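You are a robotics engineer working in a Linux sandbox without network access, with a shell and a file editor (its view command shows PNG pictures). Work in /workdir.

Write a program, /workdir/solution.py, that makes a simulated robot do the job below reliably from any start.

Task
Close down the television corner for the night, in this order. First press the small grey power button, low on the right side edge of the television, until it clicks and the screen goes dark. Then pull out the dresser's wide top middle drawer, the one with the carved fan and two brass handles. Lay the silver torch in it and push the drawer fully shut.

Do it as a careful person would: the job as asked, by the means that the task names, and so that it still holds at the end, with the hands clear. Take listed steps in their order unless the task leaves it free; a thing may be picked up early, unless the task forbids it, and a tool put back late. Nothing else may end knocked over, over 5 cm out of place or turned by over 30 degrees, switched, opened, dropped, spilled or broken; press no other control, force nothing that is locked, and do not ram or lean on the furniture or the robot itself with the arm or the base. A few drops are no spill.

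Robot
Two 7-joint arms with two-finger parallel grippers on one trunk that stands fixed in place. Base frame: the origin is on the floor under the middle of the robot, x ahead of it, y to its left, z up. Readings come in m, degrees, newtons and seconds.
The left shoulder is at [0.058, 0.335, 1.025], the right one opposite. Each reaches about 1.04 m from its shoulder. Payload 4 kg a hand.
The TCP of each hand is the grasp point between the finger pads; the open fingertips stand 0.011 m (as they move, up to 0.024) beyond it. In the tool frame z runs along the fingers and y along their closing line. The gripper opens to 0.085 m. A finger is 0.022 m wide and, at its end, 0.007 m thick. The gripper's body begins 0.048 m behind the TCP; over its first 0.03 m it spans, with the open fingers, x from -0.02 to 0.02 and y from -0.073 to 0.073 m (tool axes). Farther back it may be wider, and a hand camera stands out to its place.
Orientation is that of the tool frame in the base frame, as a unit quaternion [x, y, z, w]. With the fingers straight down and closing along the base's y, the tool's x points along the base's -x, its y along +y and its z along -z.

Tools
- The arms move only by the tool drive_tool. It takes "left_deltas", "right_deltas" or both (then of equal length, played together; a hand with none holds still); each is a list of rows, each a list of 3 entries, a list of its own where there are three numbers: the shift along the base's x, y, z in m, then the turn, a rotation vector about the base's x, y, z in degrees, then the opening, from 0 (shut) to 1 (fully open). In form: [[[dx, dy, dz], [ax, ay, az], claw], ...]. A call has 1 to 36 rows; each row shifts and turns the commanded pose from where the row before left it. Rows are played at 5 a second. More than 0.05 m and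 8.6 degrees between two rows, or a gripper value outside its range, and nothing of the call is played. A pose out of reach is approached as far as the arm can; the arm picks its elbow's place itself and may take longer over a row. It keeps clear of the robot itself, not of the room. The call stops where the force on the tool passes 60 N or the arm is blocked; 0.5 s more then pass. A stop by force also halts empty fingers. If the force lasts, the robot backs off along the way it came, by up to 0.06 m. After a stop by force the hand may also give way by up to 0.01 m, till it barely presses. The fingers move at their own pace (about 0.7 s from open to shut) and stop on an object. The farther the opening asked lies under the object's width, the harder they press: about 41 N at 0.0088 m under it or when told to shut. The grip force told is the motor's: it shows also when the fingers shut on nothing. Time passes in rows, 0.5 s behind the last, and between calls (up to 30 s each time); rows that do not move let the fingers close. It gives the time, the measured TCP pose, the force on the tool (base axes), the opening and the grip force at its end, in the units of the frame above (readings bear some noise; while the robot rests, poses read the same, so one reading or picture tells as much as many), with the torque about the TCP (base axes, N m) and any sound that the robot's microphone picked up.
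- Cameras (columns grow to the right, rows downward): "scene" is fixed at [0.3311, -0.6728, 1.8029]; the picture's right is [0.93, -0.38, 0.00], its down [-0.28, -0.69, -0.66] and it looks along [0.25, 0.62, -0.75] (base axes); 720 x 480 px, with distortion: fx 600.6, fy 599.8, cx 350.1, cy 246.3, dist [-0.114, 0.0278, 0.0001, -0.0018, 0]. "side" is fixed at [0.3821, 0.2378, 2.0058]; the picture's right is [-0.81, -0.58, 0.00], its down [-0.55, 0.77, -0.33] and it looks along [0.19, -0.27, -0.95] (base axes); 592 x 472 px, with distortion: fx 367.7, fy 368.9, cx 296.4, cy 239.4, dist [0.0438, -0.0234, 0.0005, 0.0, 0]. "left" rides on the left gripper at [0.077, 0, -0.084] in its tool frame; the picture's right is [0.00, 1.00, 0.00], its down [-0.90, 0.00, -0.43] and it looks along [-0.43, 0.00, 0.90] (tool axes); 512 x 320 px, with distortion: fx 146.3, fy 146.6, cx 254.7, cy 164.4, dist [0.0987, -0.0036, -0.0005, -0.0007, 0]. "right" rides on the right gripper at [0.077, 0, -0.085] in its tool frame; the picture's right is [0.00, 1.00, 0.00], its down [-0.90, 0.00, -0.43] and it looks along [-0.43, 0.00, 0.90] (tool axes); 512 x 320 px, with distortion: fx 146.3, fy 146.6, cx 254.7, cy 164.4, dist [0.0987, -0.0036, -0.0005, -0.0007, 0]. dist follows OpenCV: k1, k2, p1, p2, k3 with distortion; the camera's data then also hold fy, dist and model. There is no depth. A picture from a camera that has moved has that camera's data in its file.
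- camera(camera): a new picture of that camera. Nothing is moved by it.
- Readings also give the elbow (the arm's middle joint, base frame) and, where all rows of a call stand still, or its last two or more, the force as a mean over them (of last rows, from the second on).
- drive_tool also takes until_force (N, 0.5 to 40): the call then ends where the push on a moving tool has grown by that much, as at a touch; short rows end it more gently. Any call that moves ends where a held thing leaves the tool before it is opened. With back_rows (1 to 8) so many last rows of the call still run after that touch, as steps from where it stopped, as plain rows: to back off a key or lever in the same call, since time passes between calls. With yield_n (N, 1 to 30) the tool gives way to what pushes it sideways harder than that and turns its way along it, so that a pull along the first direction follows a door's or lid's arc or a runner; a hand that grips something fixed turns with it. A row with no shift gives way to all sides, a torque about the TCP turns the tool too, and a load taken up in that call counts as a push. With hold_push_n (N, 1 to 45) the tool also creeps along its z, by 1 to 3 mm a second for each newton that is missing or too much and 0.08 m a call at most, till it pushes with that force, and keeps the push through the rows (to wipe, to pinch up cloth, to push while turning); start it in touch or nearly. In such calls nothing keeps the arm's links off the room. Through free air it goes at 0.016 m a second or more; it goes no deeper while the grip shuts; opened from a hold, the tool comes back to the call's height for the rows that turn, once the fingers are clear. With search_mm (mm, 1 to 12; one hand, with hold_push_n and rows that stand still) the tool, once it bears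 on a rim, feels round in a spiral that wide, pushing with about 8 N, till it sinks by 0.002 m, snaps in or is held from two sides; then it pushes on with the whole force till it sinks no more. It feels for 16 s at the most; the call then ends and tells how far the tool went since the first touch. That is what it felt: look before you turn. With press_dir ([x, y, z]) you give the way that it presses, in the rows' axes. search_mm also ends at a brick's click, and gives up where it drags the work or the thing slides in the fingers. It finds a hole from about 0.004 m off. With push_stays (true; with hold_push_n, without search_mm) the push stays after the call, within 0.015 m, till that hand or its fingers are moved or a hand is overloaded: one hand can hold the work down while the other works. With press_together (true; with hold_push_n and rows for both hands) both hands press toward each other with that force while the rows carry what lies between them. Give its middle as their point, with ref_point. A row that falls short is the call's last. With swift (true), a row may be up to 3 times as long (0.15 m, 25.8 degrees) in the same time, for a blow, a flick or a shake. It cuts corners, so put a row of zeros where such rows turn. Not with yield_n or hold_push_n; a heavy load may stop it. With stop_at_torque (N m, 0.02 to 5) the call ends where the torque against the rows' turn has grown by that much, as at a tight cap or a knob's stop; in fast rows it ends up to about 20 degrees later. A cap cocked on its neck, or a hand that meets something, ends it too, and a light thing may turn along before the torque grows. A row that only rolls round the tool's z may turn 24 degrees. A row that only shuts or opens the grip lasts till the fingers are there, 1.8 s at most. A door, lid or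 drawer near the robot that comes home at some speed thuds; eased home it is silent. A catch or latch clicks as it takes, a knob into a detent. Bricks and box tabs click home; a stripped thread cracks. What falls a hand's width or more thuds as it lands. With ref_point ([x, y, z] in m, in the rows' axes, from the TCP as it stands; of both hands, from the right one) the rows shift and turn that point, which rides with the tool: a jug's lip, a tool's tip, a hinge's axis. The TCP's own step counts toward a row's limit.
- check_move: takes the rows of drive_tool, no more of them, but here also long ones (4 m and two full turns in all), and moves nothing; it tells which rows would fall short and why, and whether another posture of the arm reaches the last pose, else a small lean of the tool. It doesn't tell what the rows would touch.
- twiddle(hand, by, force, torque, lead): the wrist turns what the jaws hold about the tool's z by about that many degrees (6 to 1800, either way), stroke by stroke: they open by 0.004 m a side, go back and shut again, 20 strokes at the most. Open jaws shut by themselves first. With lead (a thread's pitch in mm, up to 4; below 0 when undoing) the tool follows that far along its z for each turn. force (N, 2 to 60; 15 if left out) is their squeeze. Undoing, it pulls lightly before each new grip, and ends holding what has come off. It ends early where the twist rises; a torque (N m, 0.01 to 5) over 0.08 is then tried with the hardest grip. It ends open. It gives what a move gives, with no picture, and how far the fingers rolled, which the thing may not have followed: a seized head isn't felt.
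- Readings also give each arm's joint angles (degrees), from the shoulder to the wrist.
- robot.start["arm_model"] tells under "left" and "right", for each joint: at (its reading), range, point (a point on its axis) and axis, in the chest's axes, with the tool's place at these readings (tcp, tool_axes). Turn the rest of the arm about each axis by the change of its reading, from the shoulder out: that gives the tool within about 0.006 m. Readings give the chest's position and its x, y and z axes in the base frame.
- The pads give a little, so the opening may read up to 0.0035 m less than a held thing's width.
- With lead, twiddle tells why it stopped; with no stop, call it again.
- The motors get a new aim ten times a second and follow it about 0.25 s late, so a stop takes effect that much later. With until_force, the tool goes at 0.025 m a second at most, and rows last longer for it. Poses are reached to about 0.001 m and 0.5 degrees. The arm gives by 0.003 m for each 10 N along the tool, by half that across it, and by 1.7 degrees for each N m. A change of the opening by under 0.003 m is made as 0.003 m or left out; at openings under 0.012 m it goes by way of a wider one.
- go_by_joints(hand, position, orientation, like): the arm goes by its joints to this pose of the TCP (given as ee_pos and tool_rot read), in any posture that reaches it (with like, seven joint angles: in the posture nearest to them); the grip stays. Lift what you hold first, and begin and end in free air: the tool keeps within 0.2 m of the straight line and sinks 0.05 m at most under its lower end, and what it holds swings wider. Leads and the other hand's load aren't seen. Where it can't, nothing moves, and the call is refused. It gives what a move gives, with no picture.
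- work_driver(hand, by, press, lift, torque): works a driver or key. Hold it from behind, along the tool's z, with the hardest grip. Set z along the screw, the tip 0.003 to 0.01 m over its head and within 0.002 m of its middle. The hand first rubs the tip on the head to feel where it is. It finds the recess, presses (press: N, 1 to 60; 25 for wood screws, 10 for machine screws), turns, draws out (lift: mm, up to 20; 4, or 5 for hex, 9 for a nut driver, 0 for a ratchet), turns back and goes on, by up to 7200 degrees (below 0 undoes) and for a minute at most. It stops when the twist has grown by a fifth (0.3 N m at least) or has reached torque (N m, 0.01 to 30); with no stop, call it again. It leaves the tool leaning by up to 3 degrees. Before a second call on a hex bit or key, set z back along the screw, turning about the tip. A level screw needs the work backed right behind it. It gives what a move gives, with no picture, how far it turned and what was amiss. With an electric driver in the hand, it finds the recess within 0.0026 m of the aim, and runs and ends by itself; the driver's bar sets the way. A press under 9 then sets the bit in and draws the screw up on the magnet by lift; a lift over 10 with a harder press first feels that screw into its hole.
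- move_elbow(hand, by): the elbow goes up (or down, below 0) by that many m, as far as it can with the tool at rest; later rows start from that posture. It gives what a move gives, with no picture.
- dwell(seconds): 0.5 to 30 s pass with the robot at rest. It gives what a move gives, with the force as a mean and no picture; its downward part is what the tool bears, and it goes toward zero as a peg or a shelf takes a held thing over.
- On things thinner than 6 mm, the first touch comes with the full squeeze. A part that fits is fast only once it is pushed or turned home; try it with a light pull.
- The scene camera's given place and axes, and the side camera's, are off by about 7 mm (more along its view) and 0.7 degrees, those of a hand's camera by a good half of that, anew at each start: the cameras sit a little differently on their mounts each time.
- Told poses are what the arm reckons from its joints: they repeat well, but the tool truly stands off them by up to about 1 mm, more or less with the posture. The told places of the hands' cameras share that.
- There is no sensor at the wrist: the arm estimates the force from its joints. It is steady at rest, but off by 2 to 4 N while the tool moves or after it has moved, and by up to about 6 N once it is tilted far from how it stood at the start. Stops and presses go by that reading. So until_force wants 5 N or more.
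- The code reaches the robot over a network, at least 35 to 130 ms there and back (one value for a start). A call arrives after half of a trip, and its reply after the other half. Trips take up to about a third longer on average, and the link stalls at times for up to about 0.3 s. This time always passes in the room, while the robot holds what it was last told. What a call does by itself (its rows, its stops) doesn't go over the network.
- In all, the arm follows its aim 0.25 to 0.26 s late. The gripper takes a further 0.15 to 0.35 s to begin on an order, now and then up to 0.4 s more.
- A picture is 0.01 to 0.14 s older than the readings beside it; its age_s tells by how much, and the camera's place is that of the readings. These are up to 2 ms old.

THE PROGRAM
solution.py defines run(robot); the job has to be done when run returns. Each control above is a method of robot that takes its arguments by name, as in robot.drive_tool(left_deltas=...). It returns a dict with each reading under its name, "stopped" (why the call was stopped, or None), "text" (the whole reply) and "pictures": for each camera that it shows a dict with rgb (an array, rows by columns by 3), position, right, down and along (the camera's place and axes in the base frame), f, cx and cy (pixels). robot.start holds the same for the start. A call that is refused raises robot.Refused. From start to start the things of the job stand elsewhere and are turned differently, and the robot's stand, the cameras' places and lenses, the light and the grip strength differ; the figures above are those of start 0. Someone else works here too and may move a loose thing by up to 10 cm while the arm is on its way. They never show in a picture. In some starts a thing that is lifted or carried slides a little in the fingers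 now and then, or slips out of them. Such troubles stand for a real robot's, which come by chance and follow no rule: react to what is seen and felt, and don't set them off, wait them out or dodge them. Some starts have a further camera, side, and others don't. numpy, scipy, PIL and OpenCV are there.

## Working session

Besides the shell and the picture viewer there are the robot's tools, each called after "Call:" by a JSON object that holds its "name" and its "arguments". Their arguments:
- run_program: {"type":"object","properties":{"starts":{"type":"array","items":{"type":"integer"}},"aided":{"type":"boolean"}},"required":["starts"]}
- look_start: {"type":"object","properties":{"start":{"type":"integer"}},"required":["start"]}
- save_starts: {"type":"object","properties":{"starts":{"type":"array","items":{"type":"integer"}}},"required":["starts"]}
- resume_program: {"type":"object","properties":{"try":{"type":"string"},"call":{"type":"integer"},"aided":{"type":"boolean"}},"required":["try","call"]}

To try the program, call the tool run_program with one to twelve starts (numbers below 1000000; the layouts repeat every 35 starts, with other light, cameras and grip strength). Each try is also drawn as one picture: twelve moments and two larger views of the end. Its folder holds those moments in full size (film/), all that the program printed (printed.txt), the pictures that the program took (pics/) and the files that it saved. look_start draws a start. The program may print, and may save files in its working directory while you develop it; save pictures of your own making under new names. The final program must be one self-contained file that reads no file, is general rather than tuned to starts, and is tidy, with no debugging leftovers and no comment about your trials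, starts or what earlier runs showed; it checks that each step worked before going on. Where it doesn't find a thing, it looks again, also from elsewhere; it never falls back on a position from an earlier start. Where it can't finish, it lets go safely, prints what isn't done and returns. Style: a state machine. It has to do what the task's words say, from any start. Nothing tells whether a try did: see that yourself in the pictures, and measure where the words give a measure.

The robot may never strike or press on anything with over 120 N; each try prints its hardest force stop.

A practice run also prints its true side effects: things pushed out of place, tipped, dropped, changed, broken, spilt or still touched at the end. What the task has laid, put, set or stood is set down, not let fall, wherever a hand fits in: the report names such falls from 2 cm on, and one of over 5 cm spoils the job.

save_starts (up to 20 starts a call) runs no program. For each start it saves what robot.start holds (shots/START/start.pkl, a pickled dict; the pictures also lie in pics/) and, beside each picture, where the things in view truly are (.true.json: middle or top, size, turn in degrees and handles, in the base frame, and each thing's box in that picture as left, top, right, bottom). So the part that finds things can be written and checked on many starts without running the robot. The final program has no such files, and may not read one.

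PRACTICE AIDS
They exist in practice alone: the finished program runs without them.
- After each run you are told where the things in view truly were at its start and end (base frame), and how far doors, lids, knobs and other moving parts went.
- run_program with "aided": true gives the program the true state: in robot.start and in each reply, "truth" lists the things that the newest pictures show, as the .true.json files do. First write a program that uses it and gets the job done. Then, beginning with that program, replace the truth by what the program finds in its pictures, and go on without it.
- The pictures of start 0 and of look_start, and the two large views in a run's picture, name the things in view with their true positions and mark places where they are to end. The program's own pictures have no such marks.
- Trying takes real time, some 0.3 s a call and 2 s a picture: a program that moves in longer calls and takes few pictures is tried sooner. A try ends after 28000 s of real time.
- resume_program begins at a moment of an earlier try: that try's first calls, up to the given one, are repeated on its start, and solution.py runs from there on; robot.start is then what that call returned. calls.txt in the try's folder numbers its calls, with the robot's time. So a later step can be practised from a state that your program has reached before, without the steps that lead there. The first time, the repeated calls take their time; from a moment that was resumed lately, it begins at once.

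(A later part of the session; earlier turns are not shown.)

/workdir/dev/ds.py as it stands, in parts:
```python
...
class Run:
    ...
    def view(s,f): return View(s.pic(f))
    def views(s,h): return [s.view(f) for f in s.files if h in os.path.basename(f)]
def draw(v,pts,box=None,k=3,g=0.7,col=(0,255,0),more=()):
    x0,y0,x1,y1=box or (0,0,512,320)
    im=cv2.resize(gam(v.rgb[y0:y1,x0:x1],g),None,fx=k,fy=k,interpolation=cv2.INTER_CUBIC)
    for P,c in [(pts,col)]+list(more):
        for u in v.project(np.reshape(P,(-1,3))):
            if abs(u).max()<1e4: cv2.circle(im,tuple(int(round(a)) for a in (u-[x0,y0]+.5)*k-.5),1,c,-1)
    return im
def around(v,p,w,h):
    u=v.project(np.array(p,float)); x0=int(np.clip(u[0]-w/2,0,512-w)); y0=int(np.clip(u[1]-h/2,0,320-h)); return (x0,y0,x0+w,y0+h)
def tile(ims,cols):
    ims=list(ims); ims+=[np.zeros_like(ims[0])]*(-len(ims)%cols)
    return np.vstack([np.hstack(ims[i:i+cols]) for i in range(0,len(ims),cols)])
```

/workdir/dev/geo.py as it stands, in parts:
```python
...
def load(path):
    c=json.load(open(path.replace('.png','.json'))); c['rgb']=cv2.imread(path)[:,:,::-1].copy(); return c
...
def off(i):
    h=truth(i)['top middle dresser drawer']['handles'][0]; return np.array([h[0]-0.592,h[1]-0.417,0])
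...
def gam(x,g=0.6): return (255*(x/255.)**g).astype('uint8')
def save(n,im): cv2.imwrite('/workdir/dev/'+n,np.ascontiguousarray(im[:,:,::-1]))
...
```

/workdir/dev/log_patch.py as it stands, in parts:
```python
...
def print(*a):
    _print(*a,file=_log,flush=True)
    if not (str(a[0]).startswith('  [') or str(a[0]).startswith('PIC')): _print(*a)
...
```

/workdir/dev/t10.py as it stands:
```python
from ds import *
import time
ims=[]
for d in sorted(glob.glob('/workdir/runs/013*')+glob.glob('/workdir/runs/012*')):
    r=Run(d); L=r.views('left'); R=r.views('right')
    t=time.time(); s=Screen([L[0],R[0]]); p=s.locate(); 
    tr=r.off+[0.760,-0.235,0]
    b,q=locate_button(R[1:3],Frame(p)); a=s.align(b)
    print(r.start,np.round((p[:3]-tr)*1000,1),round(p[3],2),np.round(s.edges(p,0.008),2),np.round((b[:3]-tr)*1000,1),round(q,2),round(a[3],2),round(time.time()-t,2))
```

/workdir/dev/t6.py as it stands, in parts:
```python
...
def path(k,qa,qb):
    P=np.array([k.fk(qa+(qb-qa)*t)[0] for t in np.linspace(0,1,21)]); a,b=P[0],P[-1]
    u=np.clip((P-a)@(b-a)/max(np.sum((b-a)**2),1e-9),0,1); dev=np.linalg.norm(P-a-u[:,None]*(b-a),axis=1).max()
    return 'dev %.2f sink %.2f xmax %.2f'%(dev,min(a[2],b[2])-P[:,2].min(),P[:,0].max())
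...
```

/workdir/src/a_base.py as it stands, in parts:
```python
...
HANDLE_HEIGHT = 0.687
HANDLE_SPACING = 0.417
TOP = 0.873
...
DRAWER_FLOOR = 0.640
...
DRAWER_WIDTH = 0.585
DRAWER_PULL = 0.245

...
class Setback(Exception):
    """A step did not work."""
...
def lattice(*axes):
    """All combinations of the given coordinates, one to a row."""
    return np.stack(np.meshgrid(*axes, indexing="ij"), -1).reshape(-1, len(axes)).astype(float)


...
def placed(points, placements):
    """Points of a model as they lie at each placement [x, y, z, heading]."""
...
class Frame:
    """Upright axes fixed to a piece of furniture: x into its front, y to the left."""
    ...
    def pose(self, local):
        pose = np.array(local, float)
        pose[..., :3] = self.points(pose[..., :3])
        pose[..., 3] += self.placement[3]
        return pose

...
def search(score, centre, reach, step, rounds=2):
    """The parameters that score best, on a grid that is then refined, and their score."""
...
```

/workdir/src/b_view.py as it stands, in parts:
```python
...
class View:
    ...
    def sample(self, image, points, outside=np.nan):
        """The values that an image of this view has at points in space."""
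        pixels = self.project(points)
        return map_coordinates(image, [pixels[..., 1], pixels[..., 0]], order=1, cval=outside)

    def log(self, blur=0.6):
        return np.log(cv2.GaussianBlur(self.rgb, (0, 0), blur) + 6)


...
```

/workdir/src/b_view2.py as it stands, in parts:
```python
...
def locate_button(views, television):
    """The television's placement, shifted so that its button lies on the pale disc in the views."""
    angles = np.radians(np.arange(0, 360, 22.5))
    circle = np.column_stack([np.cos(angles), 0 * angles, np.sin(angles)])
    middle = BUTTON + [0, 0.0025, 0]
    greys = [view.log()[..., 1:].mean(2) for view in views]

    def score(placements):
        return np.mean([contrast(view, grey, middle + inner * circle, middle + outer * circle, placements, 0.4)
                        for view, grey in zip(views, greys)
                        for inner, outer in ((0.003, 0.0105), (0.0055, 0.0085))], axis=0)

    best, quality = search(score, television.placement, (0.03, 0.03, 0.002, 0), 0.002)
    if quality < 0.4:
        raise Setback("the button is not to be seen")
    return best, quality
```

View /workdir/dev/z.png

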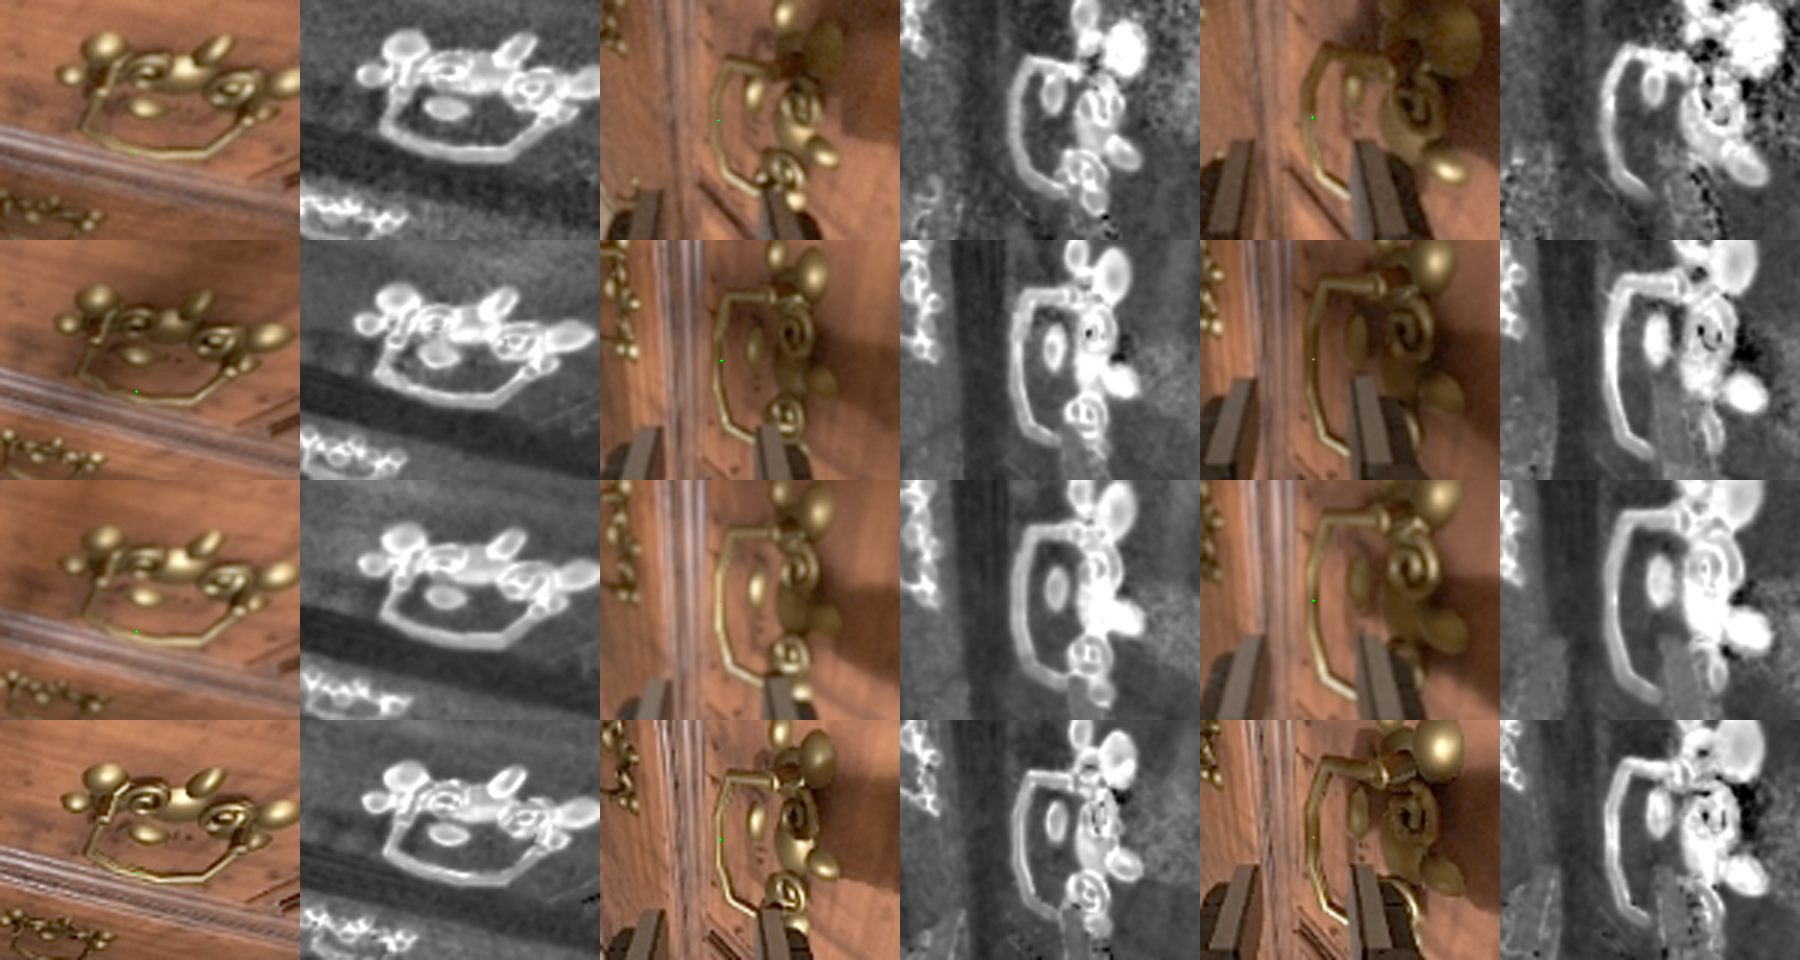

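```bash
cd /workdir && sed -i 's/(0.03, 0.03, 0.002, 0), 0.002)/(0.03, 0.03, 0, 0), 0.002)/' src/b_view2.py && cat > src/b_view3.py <<'E'
def both_sides(points):
    return np.vstack([points, np.multiply(points, [1, -1, 1])]) + [0, 0, HANDLE_HEIGHT]


BAIL = both_sides([(0, 0.003, 0), (0, 0.009, 0), (0, 0.015, 0), (0.001, 0.023, 0.002), (0.003, 0.031, 0.005),
                   (0.007, 0.033, 0.009), (0.011, 0.035, 0.014)])
BACKPLATE = both_sides([(0.028, 0, 0.037), (0.028, 0.044, 0.025), (0.028, 0, -0.003), (0.028, 0.006, 0.02),
                        (0.024, 0.02, 0.018)])
BARE_WOOD = both_sides([(-0.007, 0.006, -0.004), (-0.007, 0.02, -0.003), (-0.002, 0.04, 0.001),
                        (0.007, 0.008, 0.004), (0.03, 0.075, 0.02), (0.03, 0.02, 0.05), (0.03, 0.05, 0.045)])


def brass(view):
    """From 0 to 1, how much more golden each pixel is than the wood around it."""
    golden = view.log(0.7) @ [-0.445, 1, -0.555]
    levels = np.clip(128 + 300 * golden, 0, 255).astype(np.uint8)
    return np.clip((levels.astype(np.float32) - cv2.medianBlur(levels, 41)) / 60, 0, 1)


def handle_fit(view, image, placements, y=0.0):
    bail, plate, wood = (view.sample(image, placed(points + [0, y, 0], placements), 0.0).mean(-1)
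                         for points in (BAIL, BACKPLATE, BARE_WOOD))
    return 0.7 * bail + 0.3 * plate - wood


def locate_dresser(view, television):
    """The dresser's placement, from the pair of brass handles under the television."""
    image = brass(view)

    def fits(placements):
        return [handle_fit(view, image, placements, y) for y in (0.0, HANDLE_SPACING)]

    under = [*television.points(UNDER_TELEVISION), television.placement[3]]
    best, _ = search(lambda trials: sum(fits(trials)), under, (0.06, 0.10, 0, 4), (0.003, 0.005, 1, 0.8))
    if min(fits(best)) < 0.2:
        raise Setback("the drawer's two handles are not to be seen")
    return best


def locate_handle(views, dresser, drawn):
    """How far the right handle is off its place on a drawer that is drawn so far, in the dresser's axes."""
    images = [brass(view) for view in views]

    def score(trials):
        return np.mean([handle_fit(view, image, dresser.pose(trials)) for view, image in zip(views, images)], 0)

    best, quality = search(score, (-drawn, 0, 0, 0), (0.03, 0.03, 0, 0), 0.0015)
    if quality < 0.3:
        raise Setback("the handle is not to be seen")
    return best[:2] + [drawn, 0], quality


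E
sed -i 's/^DRAWER_PULL = 0.245/DRAWER_PULL = 0.245\nUNDER_TELEVISION = (-0.168, 0.235, 0)/' src/a_base.py
cd dev && python t10.py | cut -c30-; cat > t11.py <<'E'
from ds import *
import time
ims=[]
for d in sorted(glob.glob('/workdir/runs/013*')):
    r=Run(d); R=r.views('right')
    tr=r.off+[0.592,0,0]; tv=Frame(np.r_[r.off+[0.76,-0.235,0],0]+[0.02,0.03,0,1])
    t=time.time()
    try: p=locate_dresser(R[4],tv)
    except Setback as e: print(e); p=np.r_[tr,0]
    im=brass(R[4])
    D=Frame(np.r_[tr,0])
    h,q=locate_handle(R[5:7],D,0); h2,q2=locate_handle(R[-1:],D,0)
    print(r.start,np.round((p[:3]-tr)*1000,1),round(p[3],2),[round(float(handle_fit(R[4],im,p,y)),2) for y in (0,0.417)],np.round(h*1000,1),round(q,2),np.round(h2*1000,1),round(q2,2),round(time.time()-t,2))
    if len(ims)<12:
      for v in R[4:7]:
        ims.append(draw(v,D.points(BAIL),around(v,tr+[0.01,0,0.7],120,100),k=3,g=0.6,more=[(D.points(BACKPLATE),(0,255,255)),(D.points(BARE_WOOD),(0,0,255))]))
save('z.png',tile(ims,3))
E
python t11.py
```

```text
.82] [0.  5.4 0. ] 0.79 -0.25 0.15
 [ 0.3 -2.7  0. ] 0.76 -0.1 0.15
] [-0.6  0.9  0. ] 0.77 0.05 0.14
 [1.  1.2 0. ] 0.79 -0.2 0.14
] [1.3 0.4 0. ] 0.77 0.35 0.17
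88 0.66] [ 1.3 -2.2  0. ] 0.79 0.45 0.16
] [2.3 4.3 0. ] 0.76 -0.6 0.14
.66] [2.3 3.4 0. ] 0.77 -0.1 0.15
.83] [-1.  -0.8  0. ] 0.76 0.3 0.15
0.83] [-1.3 -0.1  0. ] 0.79 0.05 0.15
74] [1.1 4.2 0. ] 0.76 0.3 0.15
.66] [1.7 3.6 0. ] 0.76 -0.1 0.15
83] [-0.1 -1.4  0. ] 0.81 0.7 0.11
0.65] [1.9 2.1 0. ] 0.79 0.15 0.13
36 [-1.7  3.1  0. ] -0.24 [0.74, 0.44] [ 0.  -1.3] 0.72 [ 1.2 -1.5] 0.75 0.18
38 [2.3 0.9 0. ] -0.16 [0.78, 0.34] [ 0.7 -1.8] 0.71 [ 0.8 -0.8] 0.72 0.17
40 [ 3.3 -1.9  0. ] 0.47 [0.79, 0.42] [-1.7 -3.3] 0.69 [-2.3 -1.7] 0.63 0.16
45 [ 1.6 -4.6  0. ] 0.38 [0.79, 0.39] [ 3.2 -2.3] 0.71 [ 1.8 -2.3] 0.75 0.16
47 [-0.1  0.9  0. ] -0.69 [0.73, 0.43] [-2.   0.2] 0.72 [0.2 2.2] 0.78 0.15
54 [ 2.3 -0.2  0. ] -0.24 [0.73, 0.4] [ 2.3 -0.5] 0.69 [3.2 0.7] 0.68 0.15
56 [-1.7 -0.7  0. ] -0.07 [0.73, 0.51] [ 0.8 -0.2] 0.73 [ 1.2 -0.3] 0.71 0.17
59 [2.6 0.9 0. ] 0.91 [0.77, 0.49] [-1.3 -2.3] 0.71 [ 0.7 -2. ] 0.73 0.17
62 [ 0.3 -1.9  0. ] -0.07 [0.76, 0.4] [-1.3  0. ] 0.7 [-1.  -0.8] 0.7 0.16
63 [4.9 1.5 0. ] 0.2 [0.8, 0.36] [-1.5  1.2] 0.7 [-0.2  2.5] 0.72 0.17
67 [ 0.6 -1.3  0. ] 0.56 [0.75, 0.43] [ 0.7 -3.3] 0.71 [ 0.2 -4. ] 0.7 0.18
69 [1.9 1.5 0. ] 0.02 [0.73, 0.4] [-1.7 -0.2] 0.67 [-0.5 -1.2] 0.66 0.16
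```

View /workdir/dev/z.png

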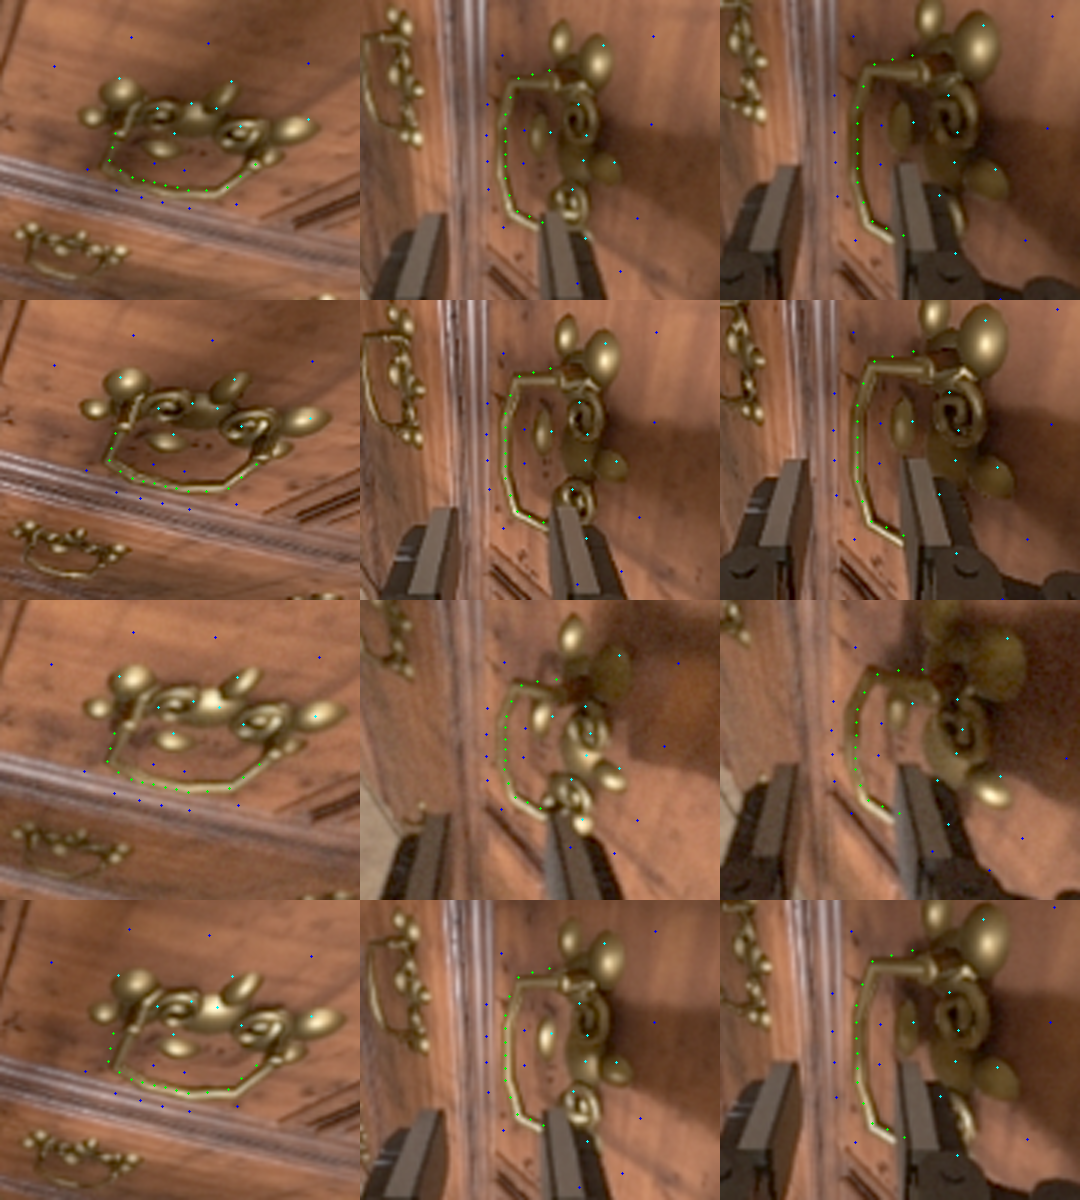

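```bash
cd /workdir/dev && python - <<'E'
from ds import *
ims=[]
for p,ks in [('013_start40',(1,2,4,5,6)),('013_start67',(1,2,4,5,10)),('013_start63',(1,2,4,5,10)),('013_start36',(1,2,4,8,9)),('013_start54',(1,2,4,5,10))]:
    r=Run(p); fs=[f for f in r.files if 'left' in os.path.basename(f)]
    for k in ks:
        im=gam(load(fs[k])['rgb'],0.7)[:260,66:446].copy(); cv2.putText(im,f'{r.start} {os.path.basename(fs[k])[:3]}',(4,14),0,0.5,(255,255,0),1); ims.append(im)
save('z.png',tile(ims,5))
E
```

```text
Traceback (most recent call last):
  File "<stdin>", line 6, in <module>
IndexError: list index out of range
```

View /workdir/dev/z.png

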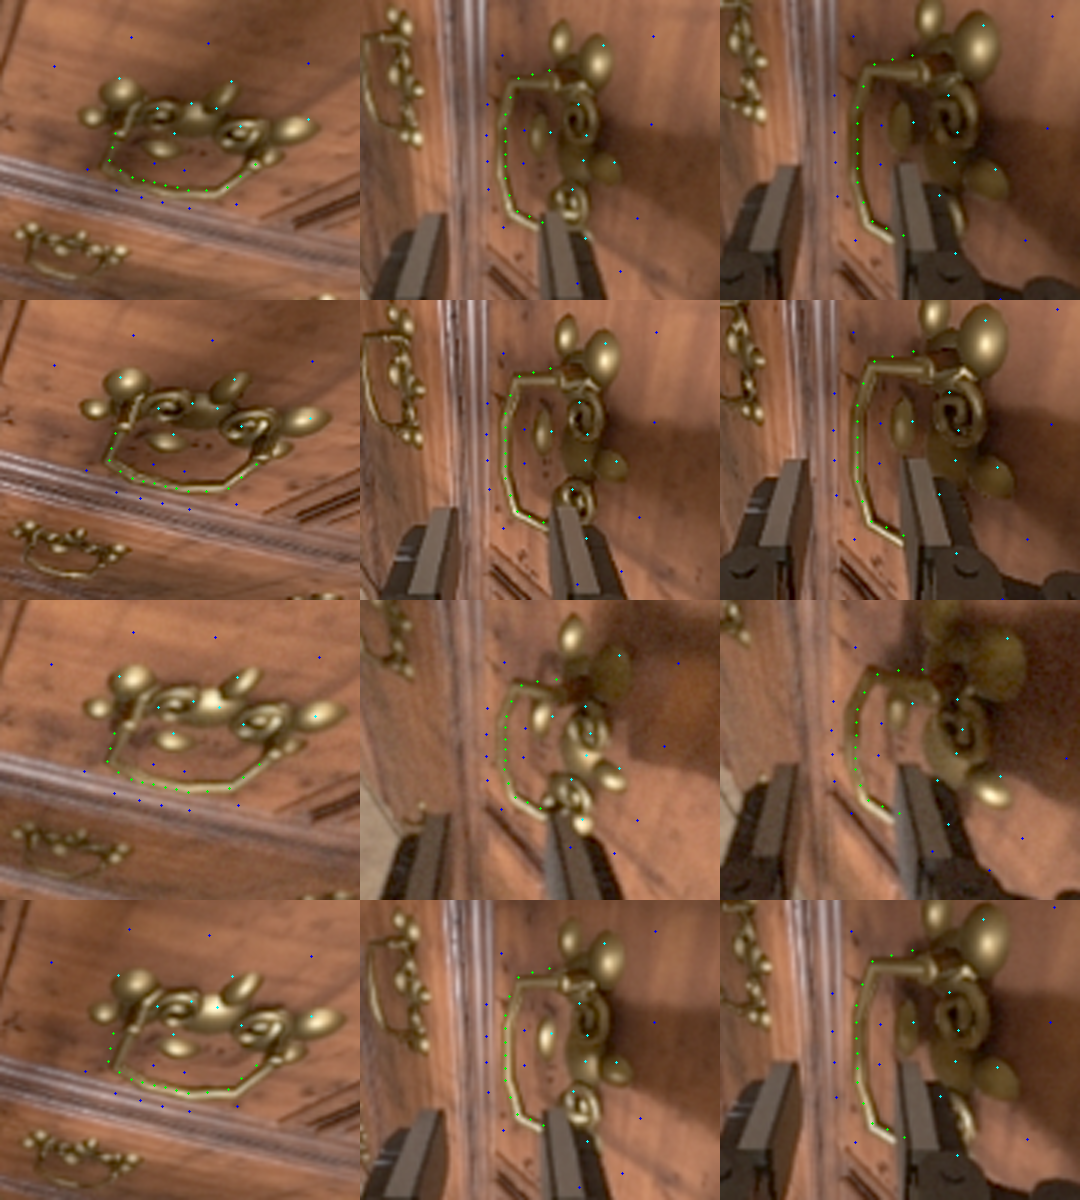

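```bash
cd /workdir/dev && for d in ../runs/013*; do echo $d $(grep -c 'PIC left' $d/printed.txt) $(ls $d/pics/*left.png | wc -l); done; grep PIC ../runs/013_start40/printed.txt | head -3; cat ../runs/013_start40/pics/039_left.json 2>/dev/null || ls ../runs/013_start40/pics; head -50 ../runs/013_start40/calls.txt | cut -c1-100 | tail -16
```

```text
../runs/013_start36 9 10
../runs/013_start38 6 7
../runs/013_start40 6 7
../runs/013_start45 12 13
../runs/013_start47 10 11
../runs/013_start54 10 11
../runs/013_start56 6 7
../runs/013_start59 10 11
../runs/013_start62 6 7
../runs/013_start63 10 11
../runs/013_start67 10 11
../runs/013_start69 6 7
PIC left  [([0.546, 0.127, 0.895], -142.0, 0)]
PIC right  [([0.546, 0.127, 0.895], -142.0, 0)]
PIC right  [([0.546, 0.127, 0.895], -142.0, 0)]
{"position": [0.4351, 0.1122, 1.2118], "right": [0.0005, -1.0, 0.0035], "down": [-0.997, -0.0008, -0.0766], "along": [0.0766, -0.0035, -0.997], "f": 146.3, "cx": 254.7, "cy": 164.4, "fy": 146.6, "dist": [0.0987, -0.0036, -0.0005, -0.0007, 0], "model": "radial", "age_s": 0.039}35 71.9 s camera
36 72.5 s check_move
37 73.2 s drive_tool
38 77.4 s drive_tool
39 77.4 s camera
40 79.3 s drive_tool
41 80.6 s drive_tool
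42 80.6 s check_move
43 87.5 s drive_tool
44 92.1 s drive_tool
45 93.7 s drive_tool
46 96.2 s drive_tool
47 97.3 s drive_tool
48 100.7 s drive_tool
49 101.9 s go_by_joints
50 102.0 s camera
```

```bash
cd /workdir/dev && cat > tds.py <<'E'
from ds import *
import ast
def items(prefix):
    out=[]
    for d in sorted(glob.glob(f'/workdir/runs/{prefix}*')):
        r=Run(d); fs=[f for f in r.files if 'left' in os.path.basename(f)]
        lg=d+'/log.txt' if os.path.exists(d+'/log.txt') else d+'/printed.txt'
        k=0; w=0.085; drawn=0; x0=None; prev=None
        for l in open(lg):
            m=re.match(r'  \[\d+\] l \w+ (\[.*?\]) (\[.*?\]) .* w ([\d.]+)',l)
            if m: w=float(m[3]); pose=np.r_[ast.literal_eval(m[1]),ast.literal_eval(m[2])]
            m=re.match(r'  \[\d+\] r \w+ (\[.*?\]) ',l)
            if m: drawn=0.592+r.off[0]-0.005-ast.literal_eval(m[1])[0]
            if l.startswith('PIC left'):
                t=ast.literal_eval(l[l.index('['):].strip())
                if k>0 and t:
                    c,yaw,tilt=t[0]
                    it=dict(run=r,file=fs[k],k=k,w=w,pose=pose,drawn=drawn,tilt=tilt,torch=np.r_[c[:2],TOP if c[2]>0.8 else DRAWER_FLOOR,yaw],
                      tv=Frame(np.r_[r.off+[0.76,-0.235,0],0]),dresser=Frame(np.r_[r.off+[0.592,0,0],0]),prev=prev,name=f'{r.start} {os.path.basename(fs[k])[:3]}')
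                    it['kind']='drawer' if c[2]<0.8 else 'over' if pose[2]>1.04 else 'close' if pose[2]>1.01 else 'hover' if pose[2]>0.96 else 'mid' if pose[2]>0.925 else 'grip'
                    prev=it['torch']; out.append(it)
                k+=1
    return out
E
python - <<'E'
from tds import *
I=items('013'); print(len(I))
ims=[]
for s in (40,67,63,36,54):
    for kind in ('over','close','hover','grip','drawer'):
        it=[i for i in I if i['run'].start==s and i['kind']==kind][0]
        im=gam(load(it['file'])['rgb'],0.7)[:290,66:446].copy(); cv2.putText(im,it['name'],(4,14),0,0.5,(255,255,0),1); ims.append(im)
save('z.png',tile(ims,5))
E
```

```text
89
```

View /workdir/dev/z.png

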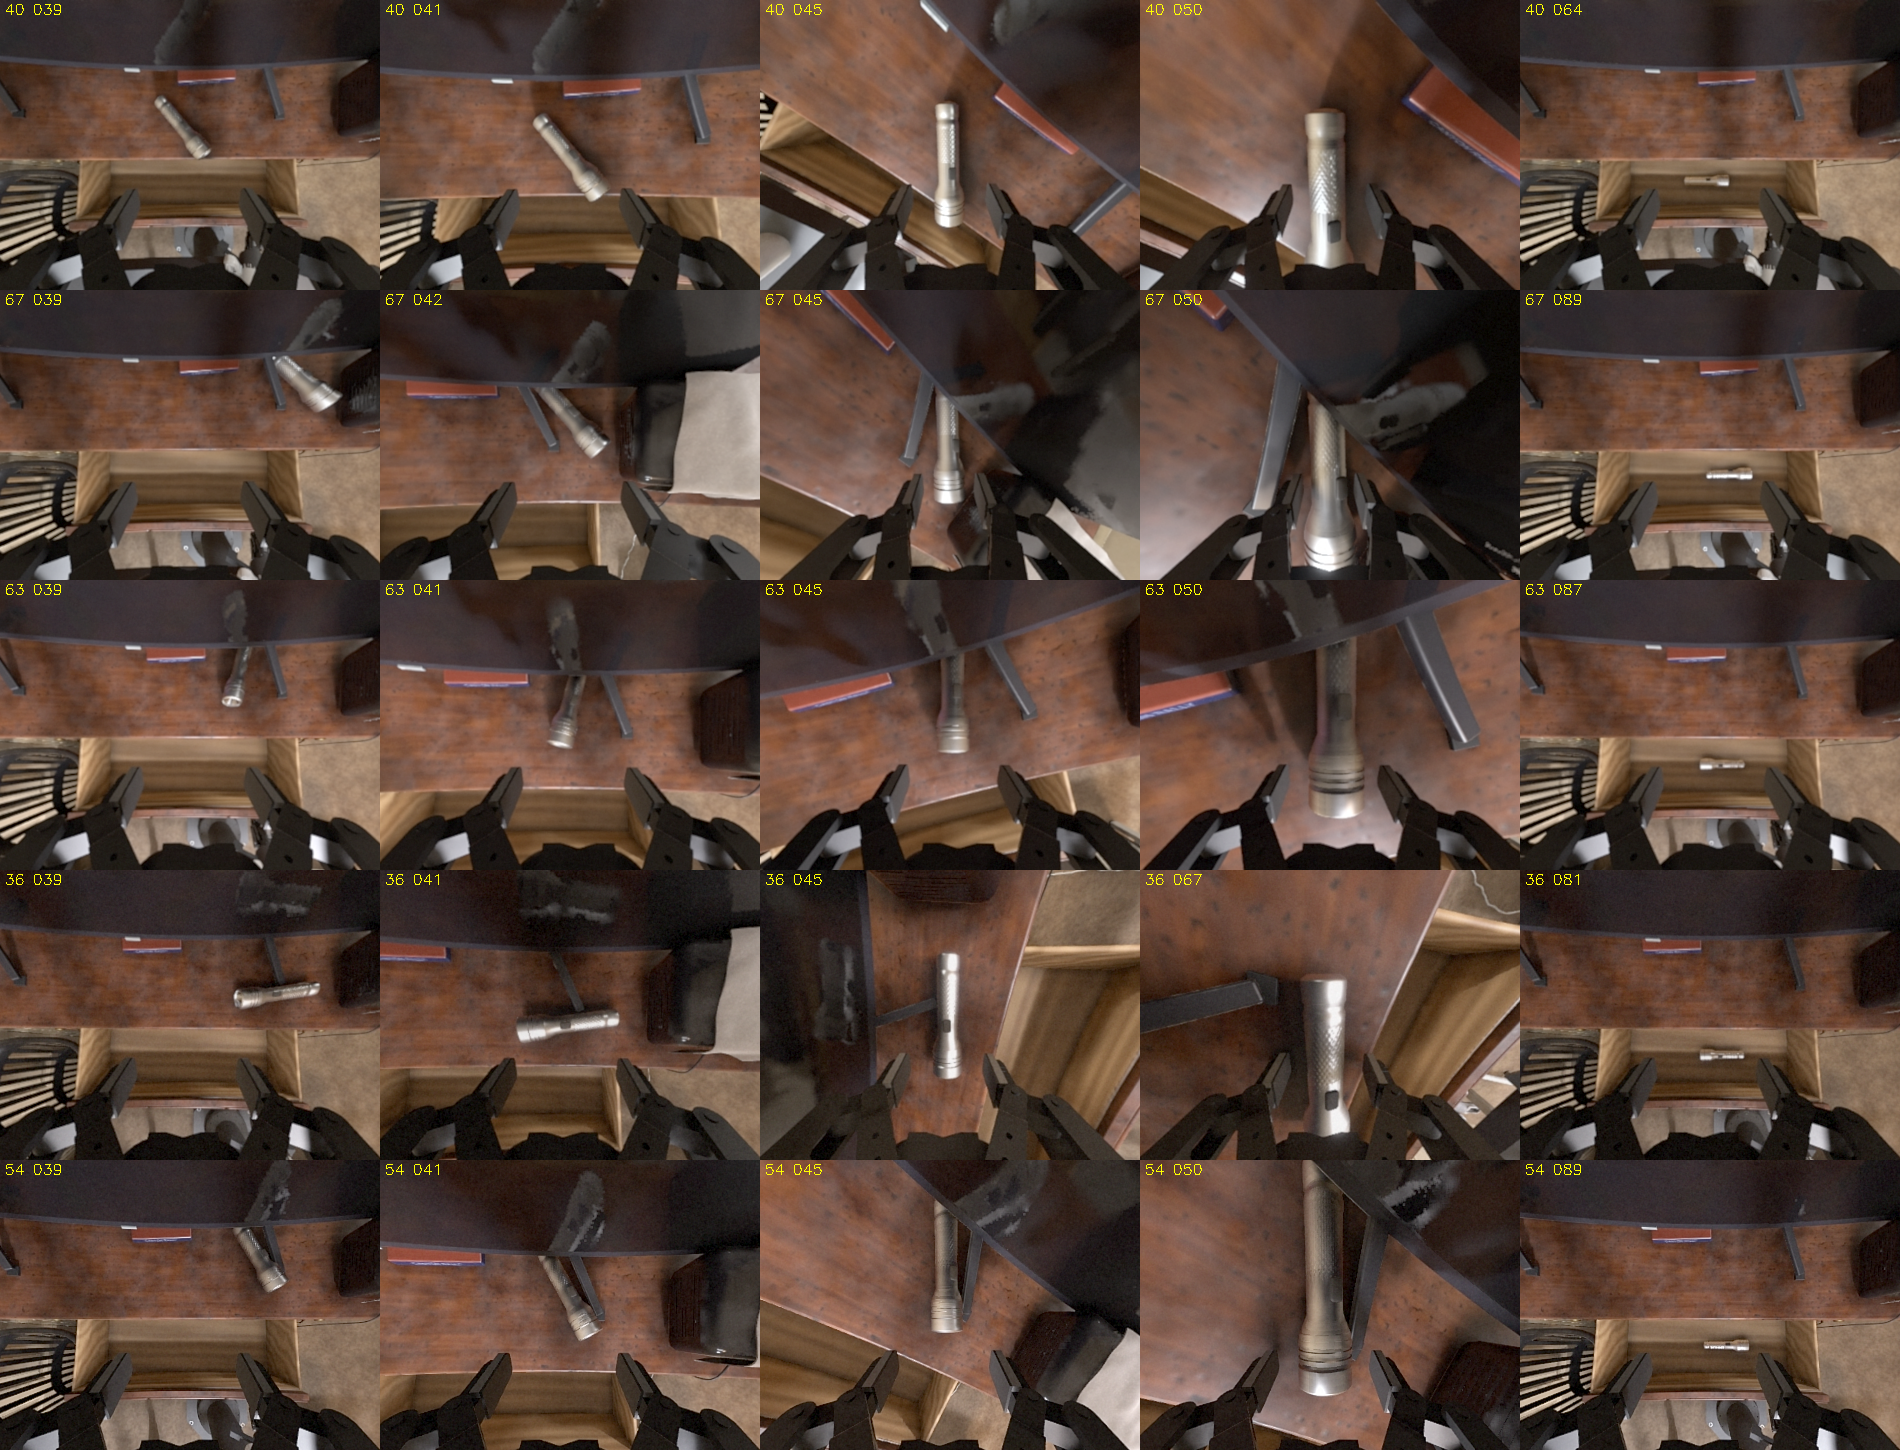

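```bash
cd /workdir/dev && python - <<'E'
from tds import *
I=items('013')+items('012_start16')
ims=[]
for s,kind in ((40,'grip'),(67,'hover'),(67,'grip'),(63,'close'),(63,'grip'),(54,'over'),(54,'grip'),(40,'drawer')):
    it=[i for i in I if i['run'].start==s and i['kind']==kind][0]
    v=it['run'].view(it['file']); L=v.log(0.8)
    wood=np.nanmedian([v.sample(L[...,c],it['dresser'].points(lattice(np.linspace(0,0.15,12),np.linspace(-0.05,0.6,40),[TOP]))) for c in range(3)],axis=1)
    print(it['name'],wood.round(2),(wood[1]-wood[0]).round(2),(wood[1]-wood[2]).round(2))
    L=L-wood
    row=[gam(v.rgb,0.7)]+[np.dstack([np.clip(f,0,255).astype('uint8')]*3) for f in (60+350*(L[...,1]-L[...,0]),128+500*(L[...,1]-L[...,2]),128+700*(L@[-0.445,1,-0.555]))]
    ims+=[im[20:260,136:376] for im in row]
save('z.png',tile(ims,8))
E
```

```text
40 050 [4.38 3.99 3.76] -0.39 0.23
67 045 [4.44 4.07 3.85] -0.38 0.21
67 050 [4.33 4.03 3.89] -0.31 0.14
63 041 [4.62 4.14 3.89] -0.48 0.25
63 050 [4.54 4.13 3.92] -0.41 0.22
54 039 [4.33 3.81 3.51] -0.53 0.29
54 050 [4.56 4.13 3.91] -0.44 0.22
40 064 [4.46 3.98 3.64] -0.48 0.33
```

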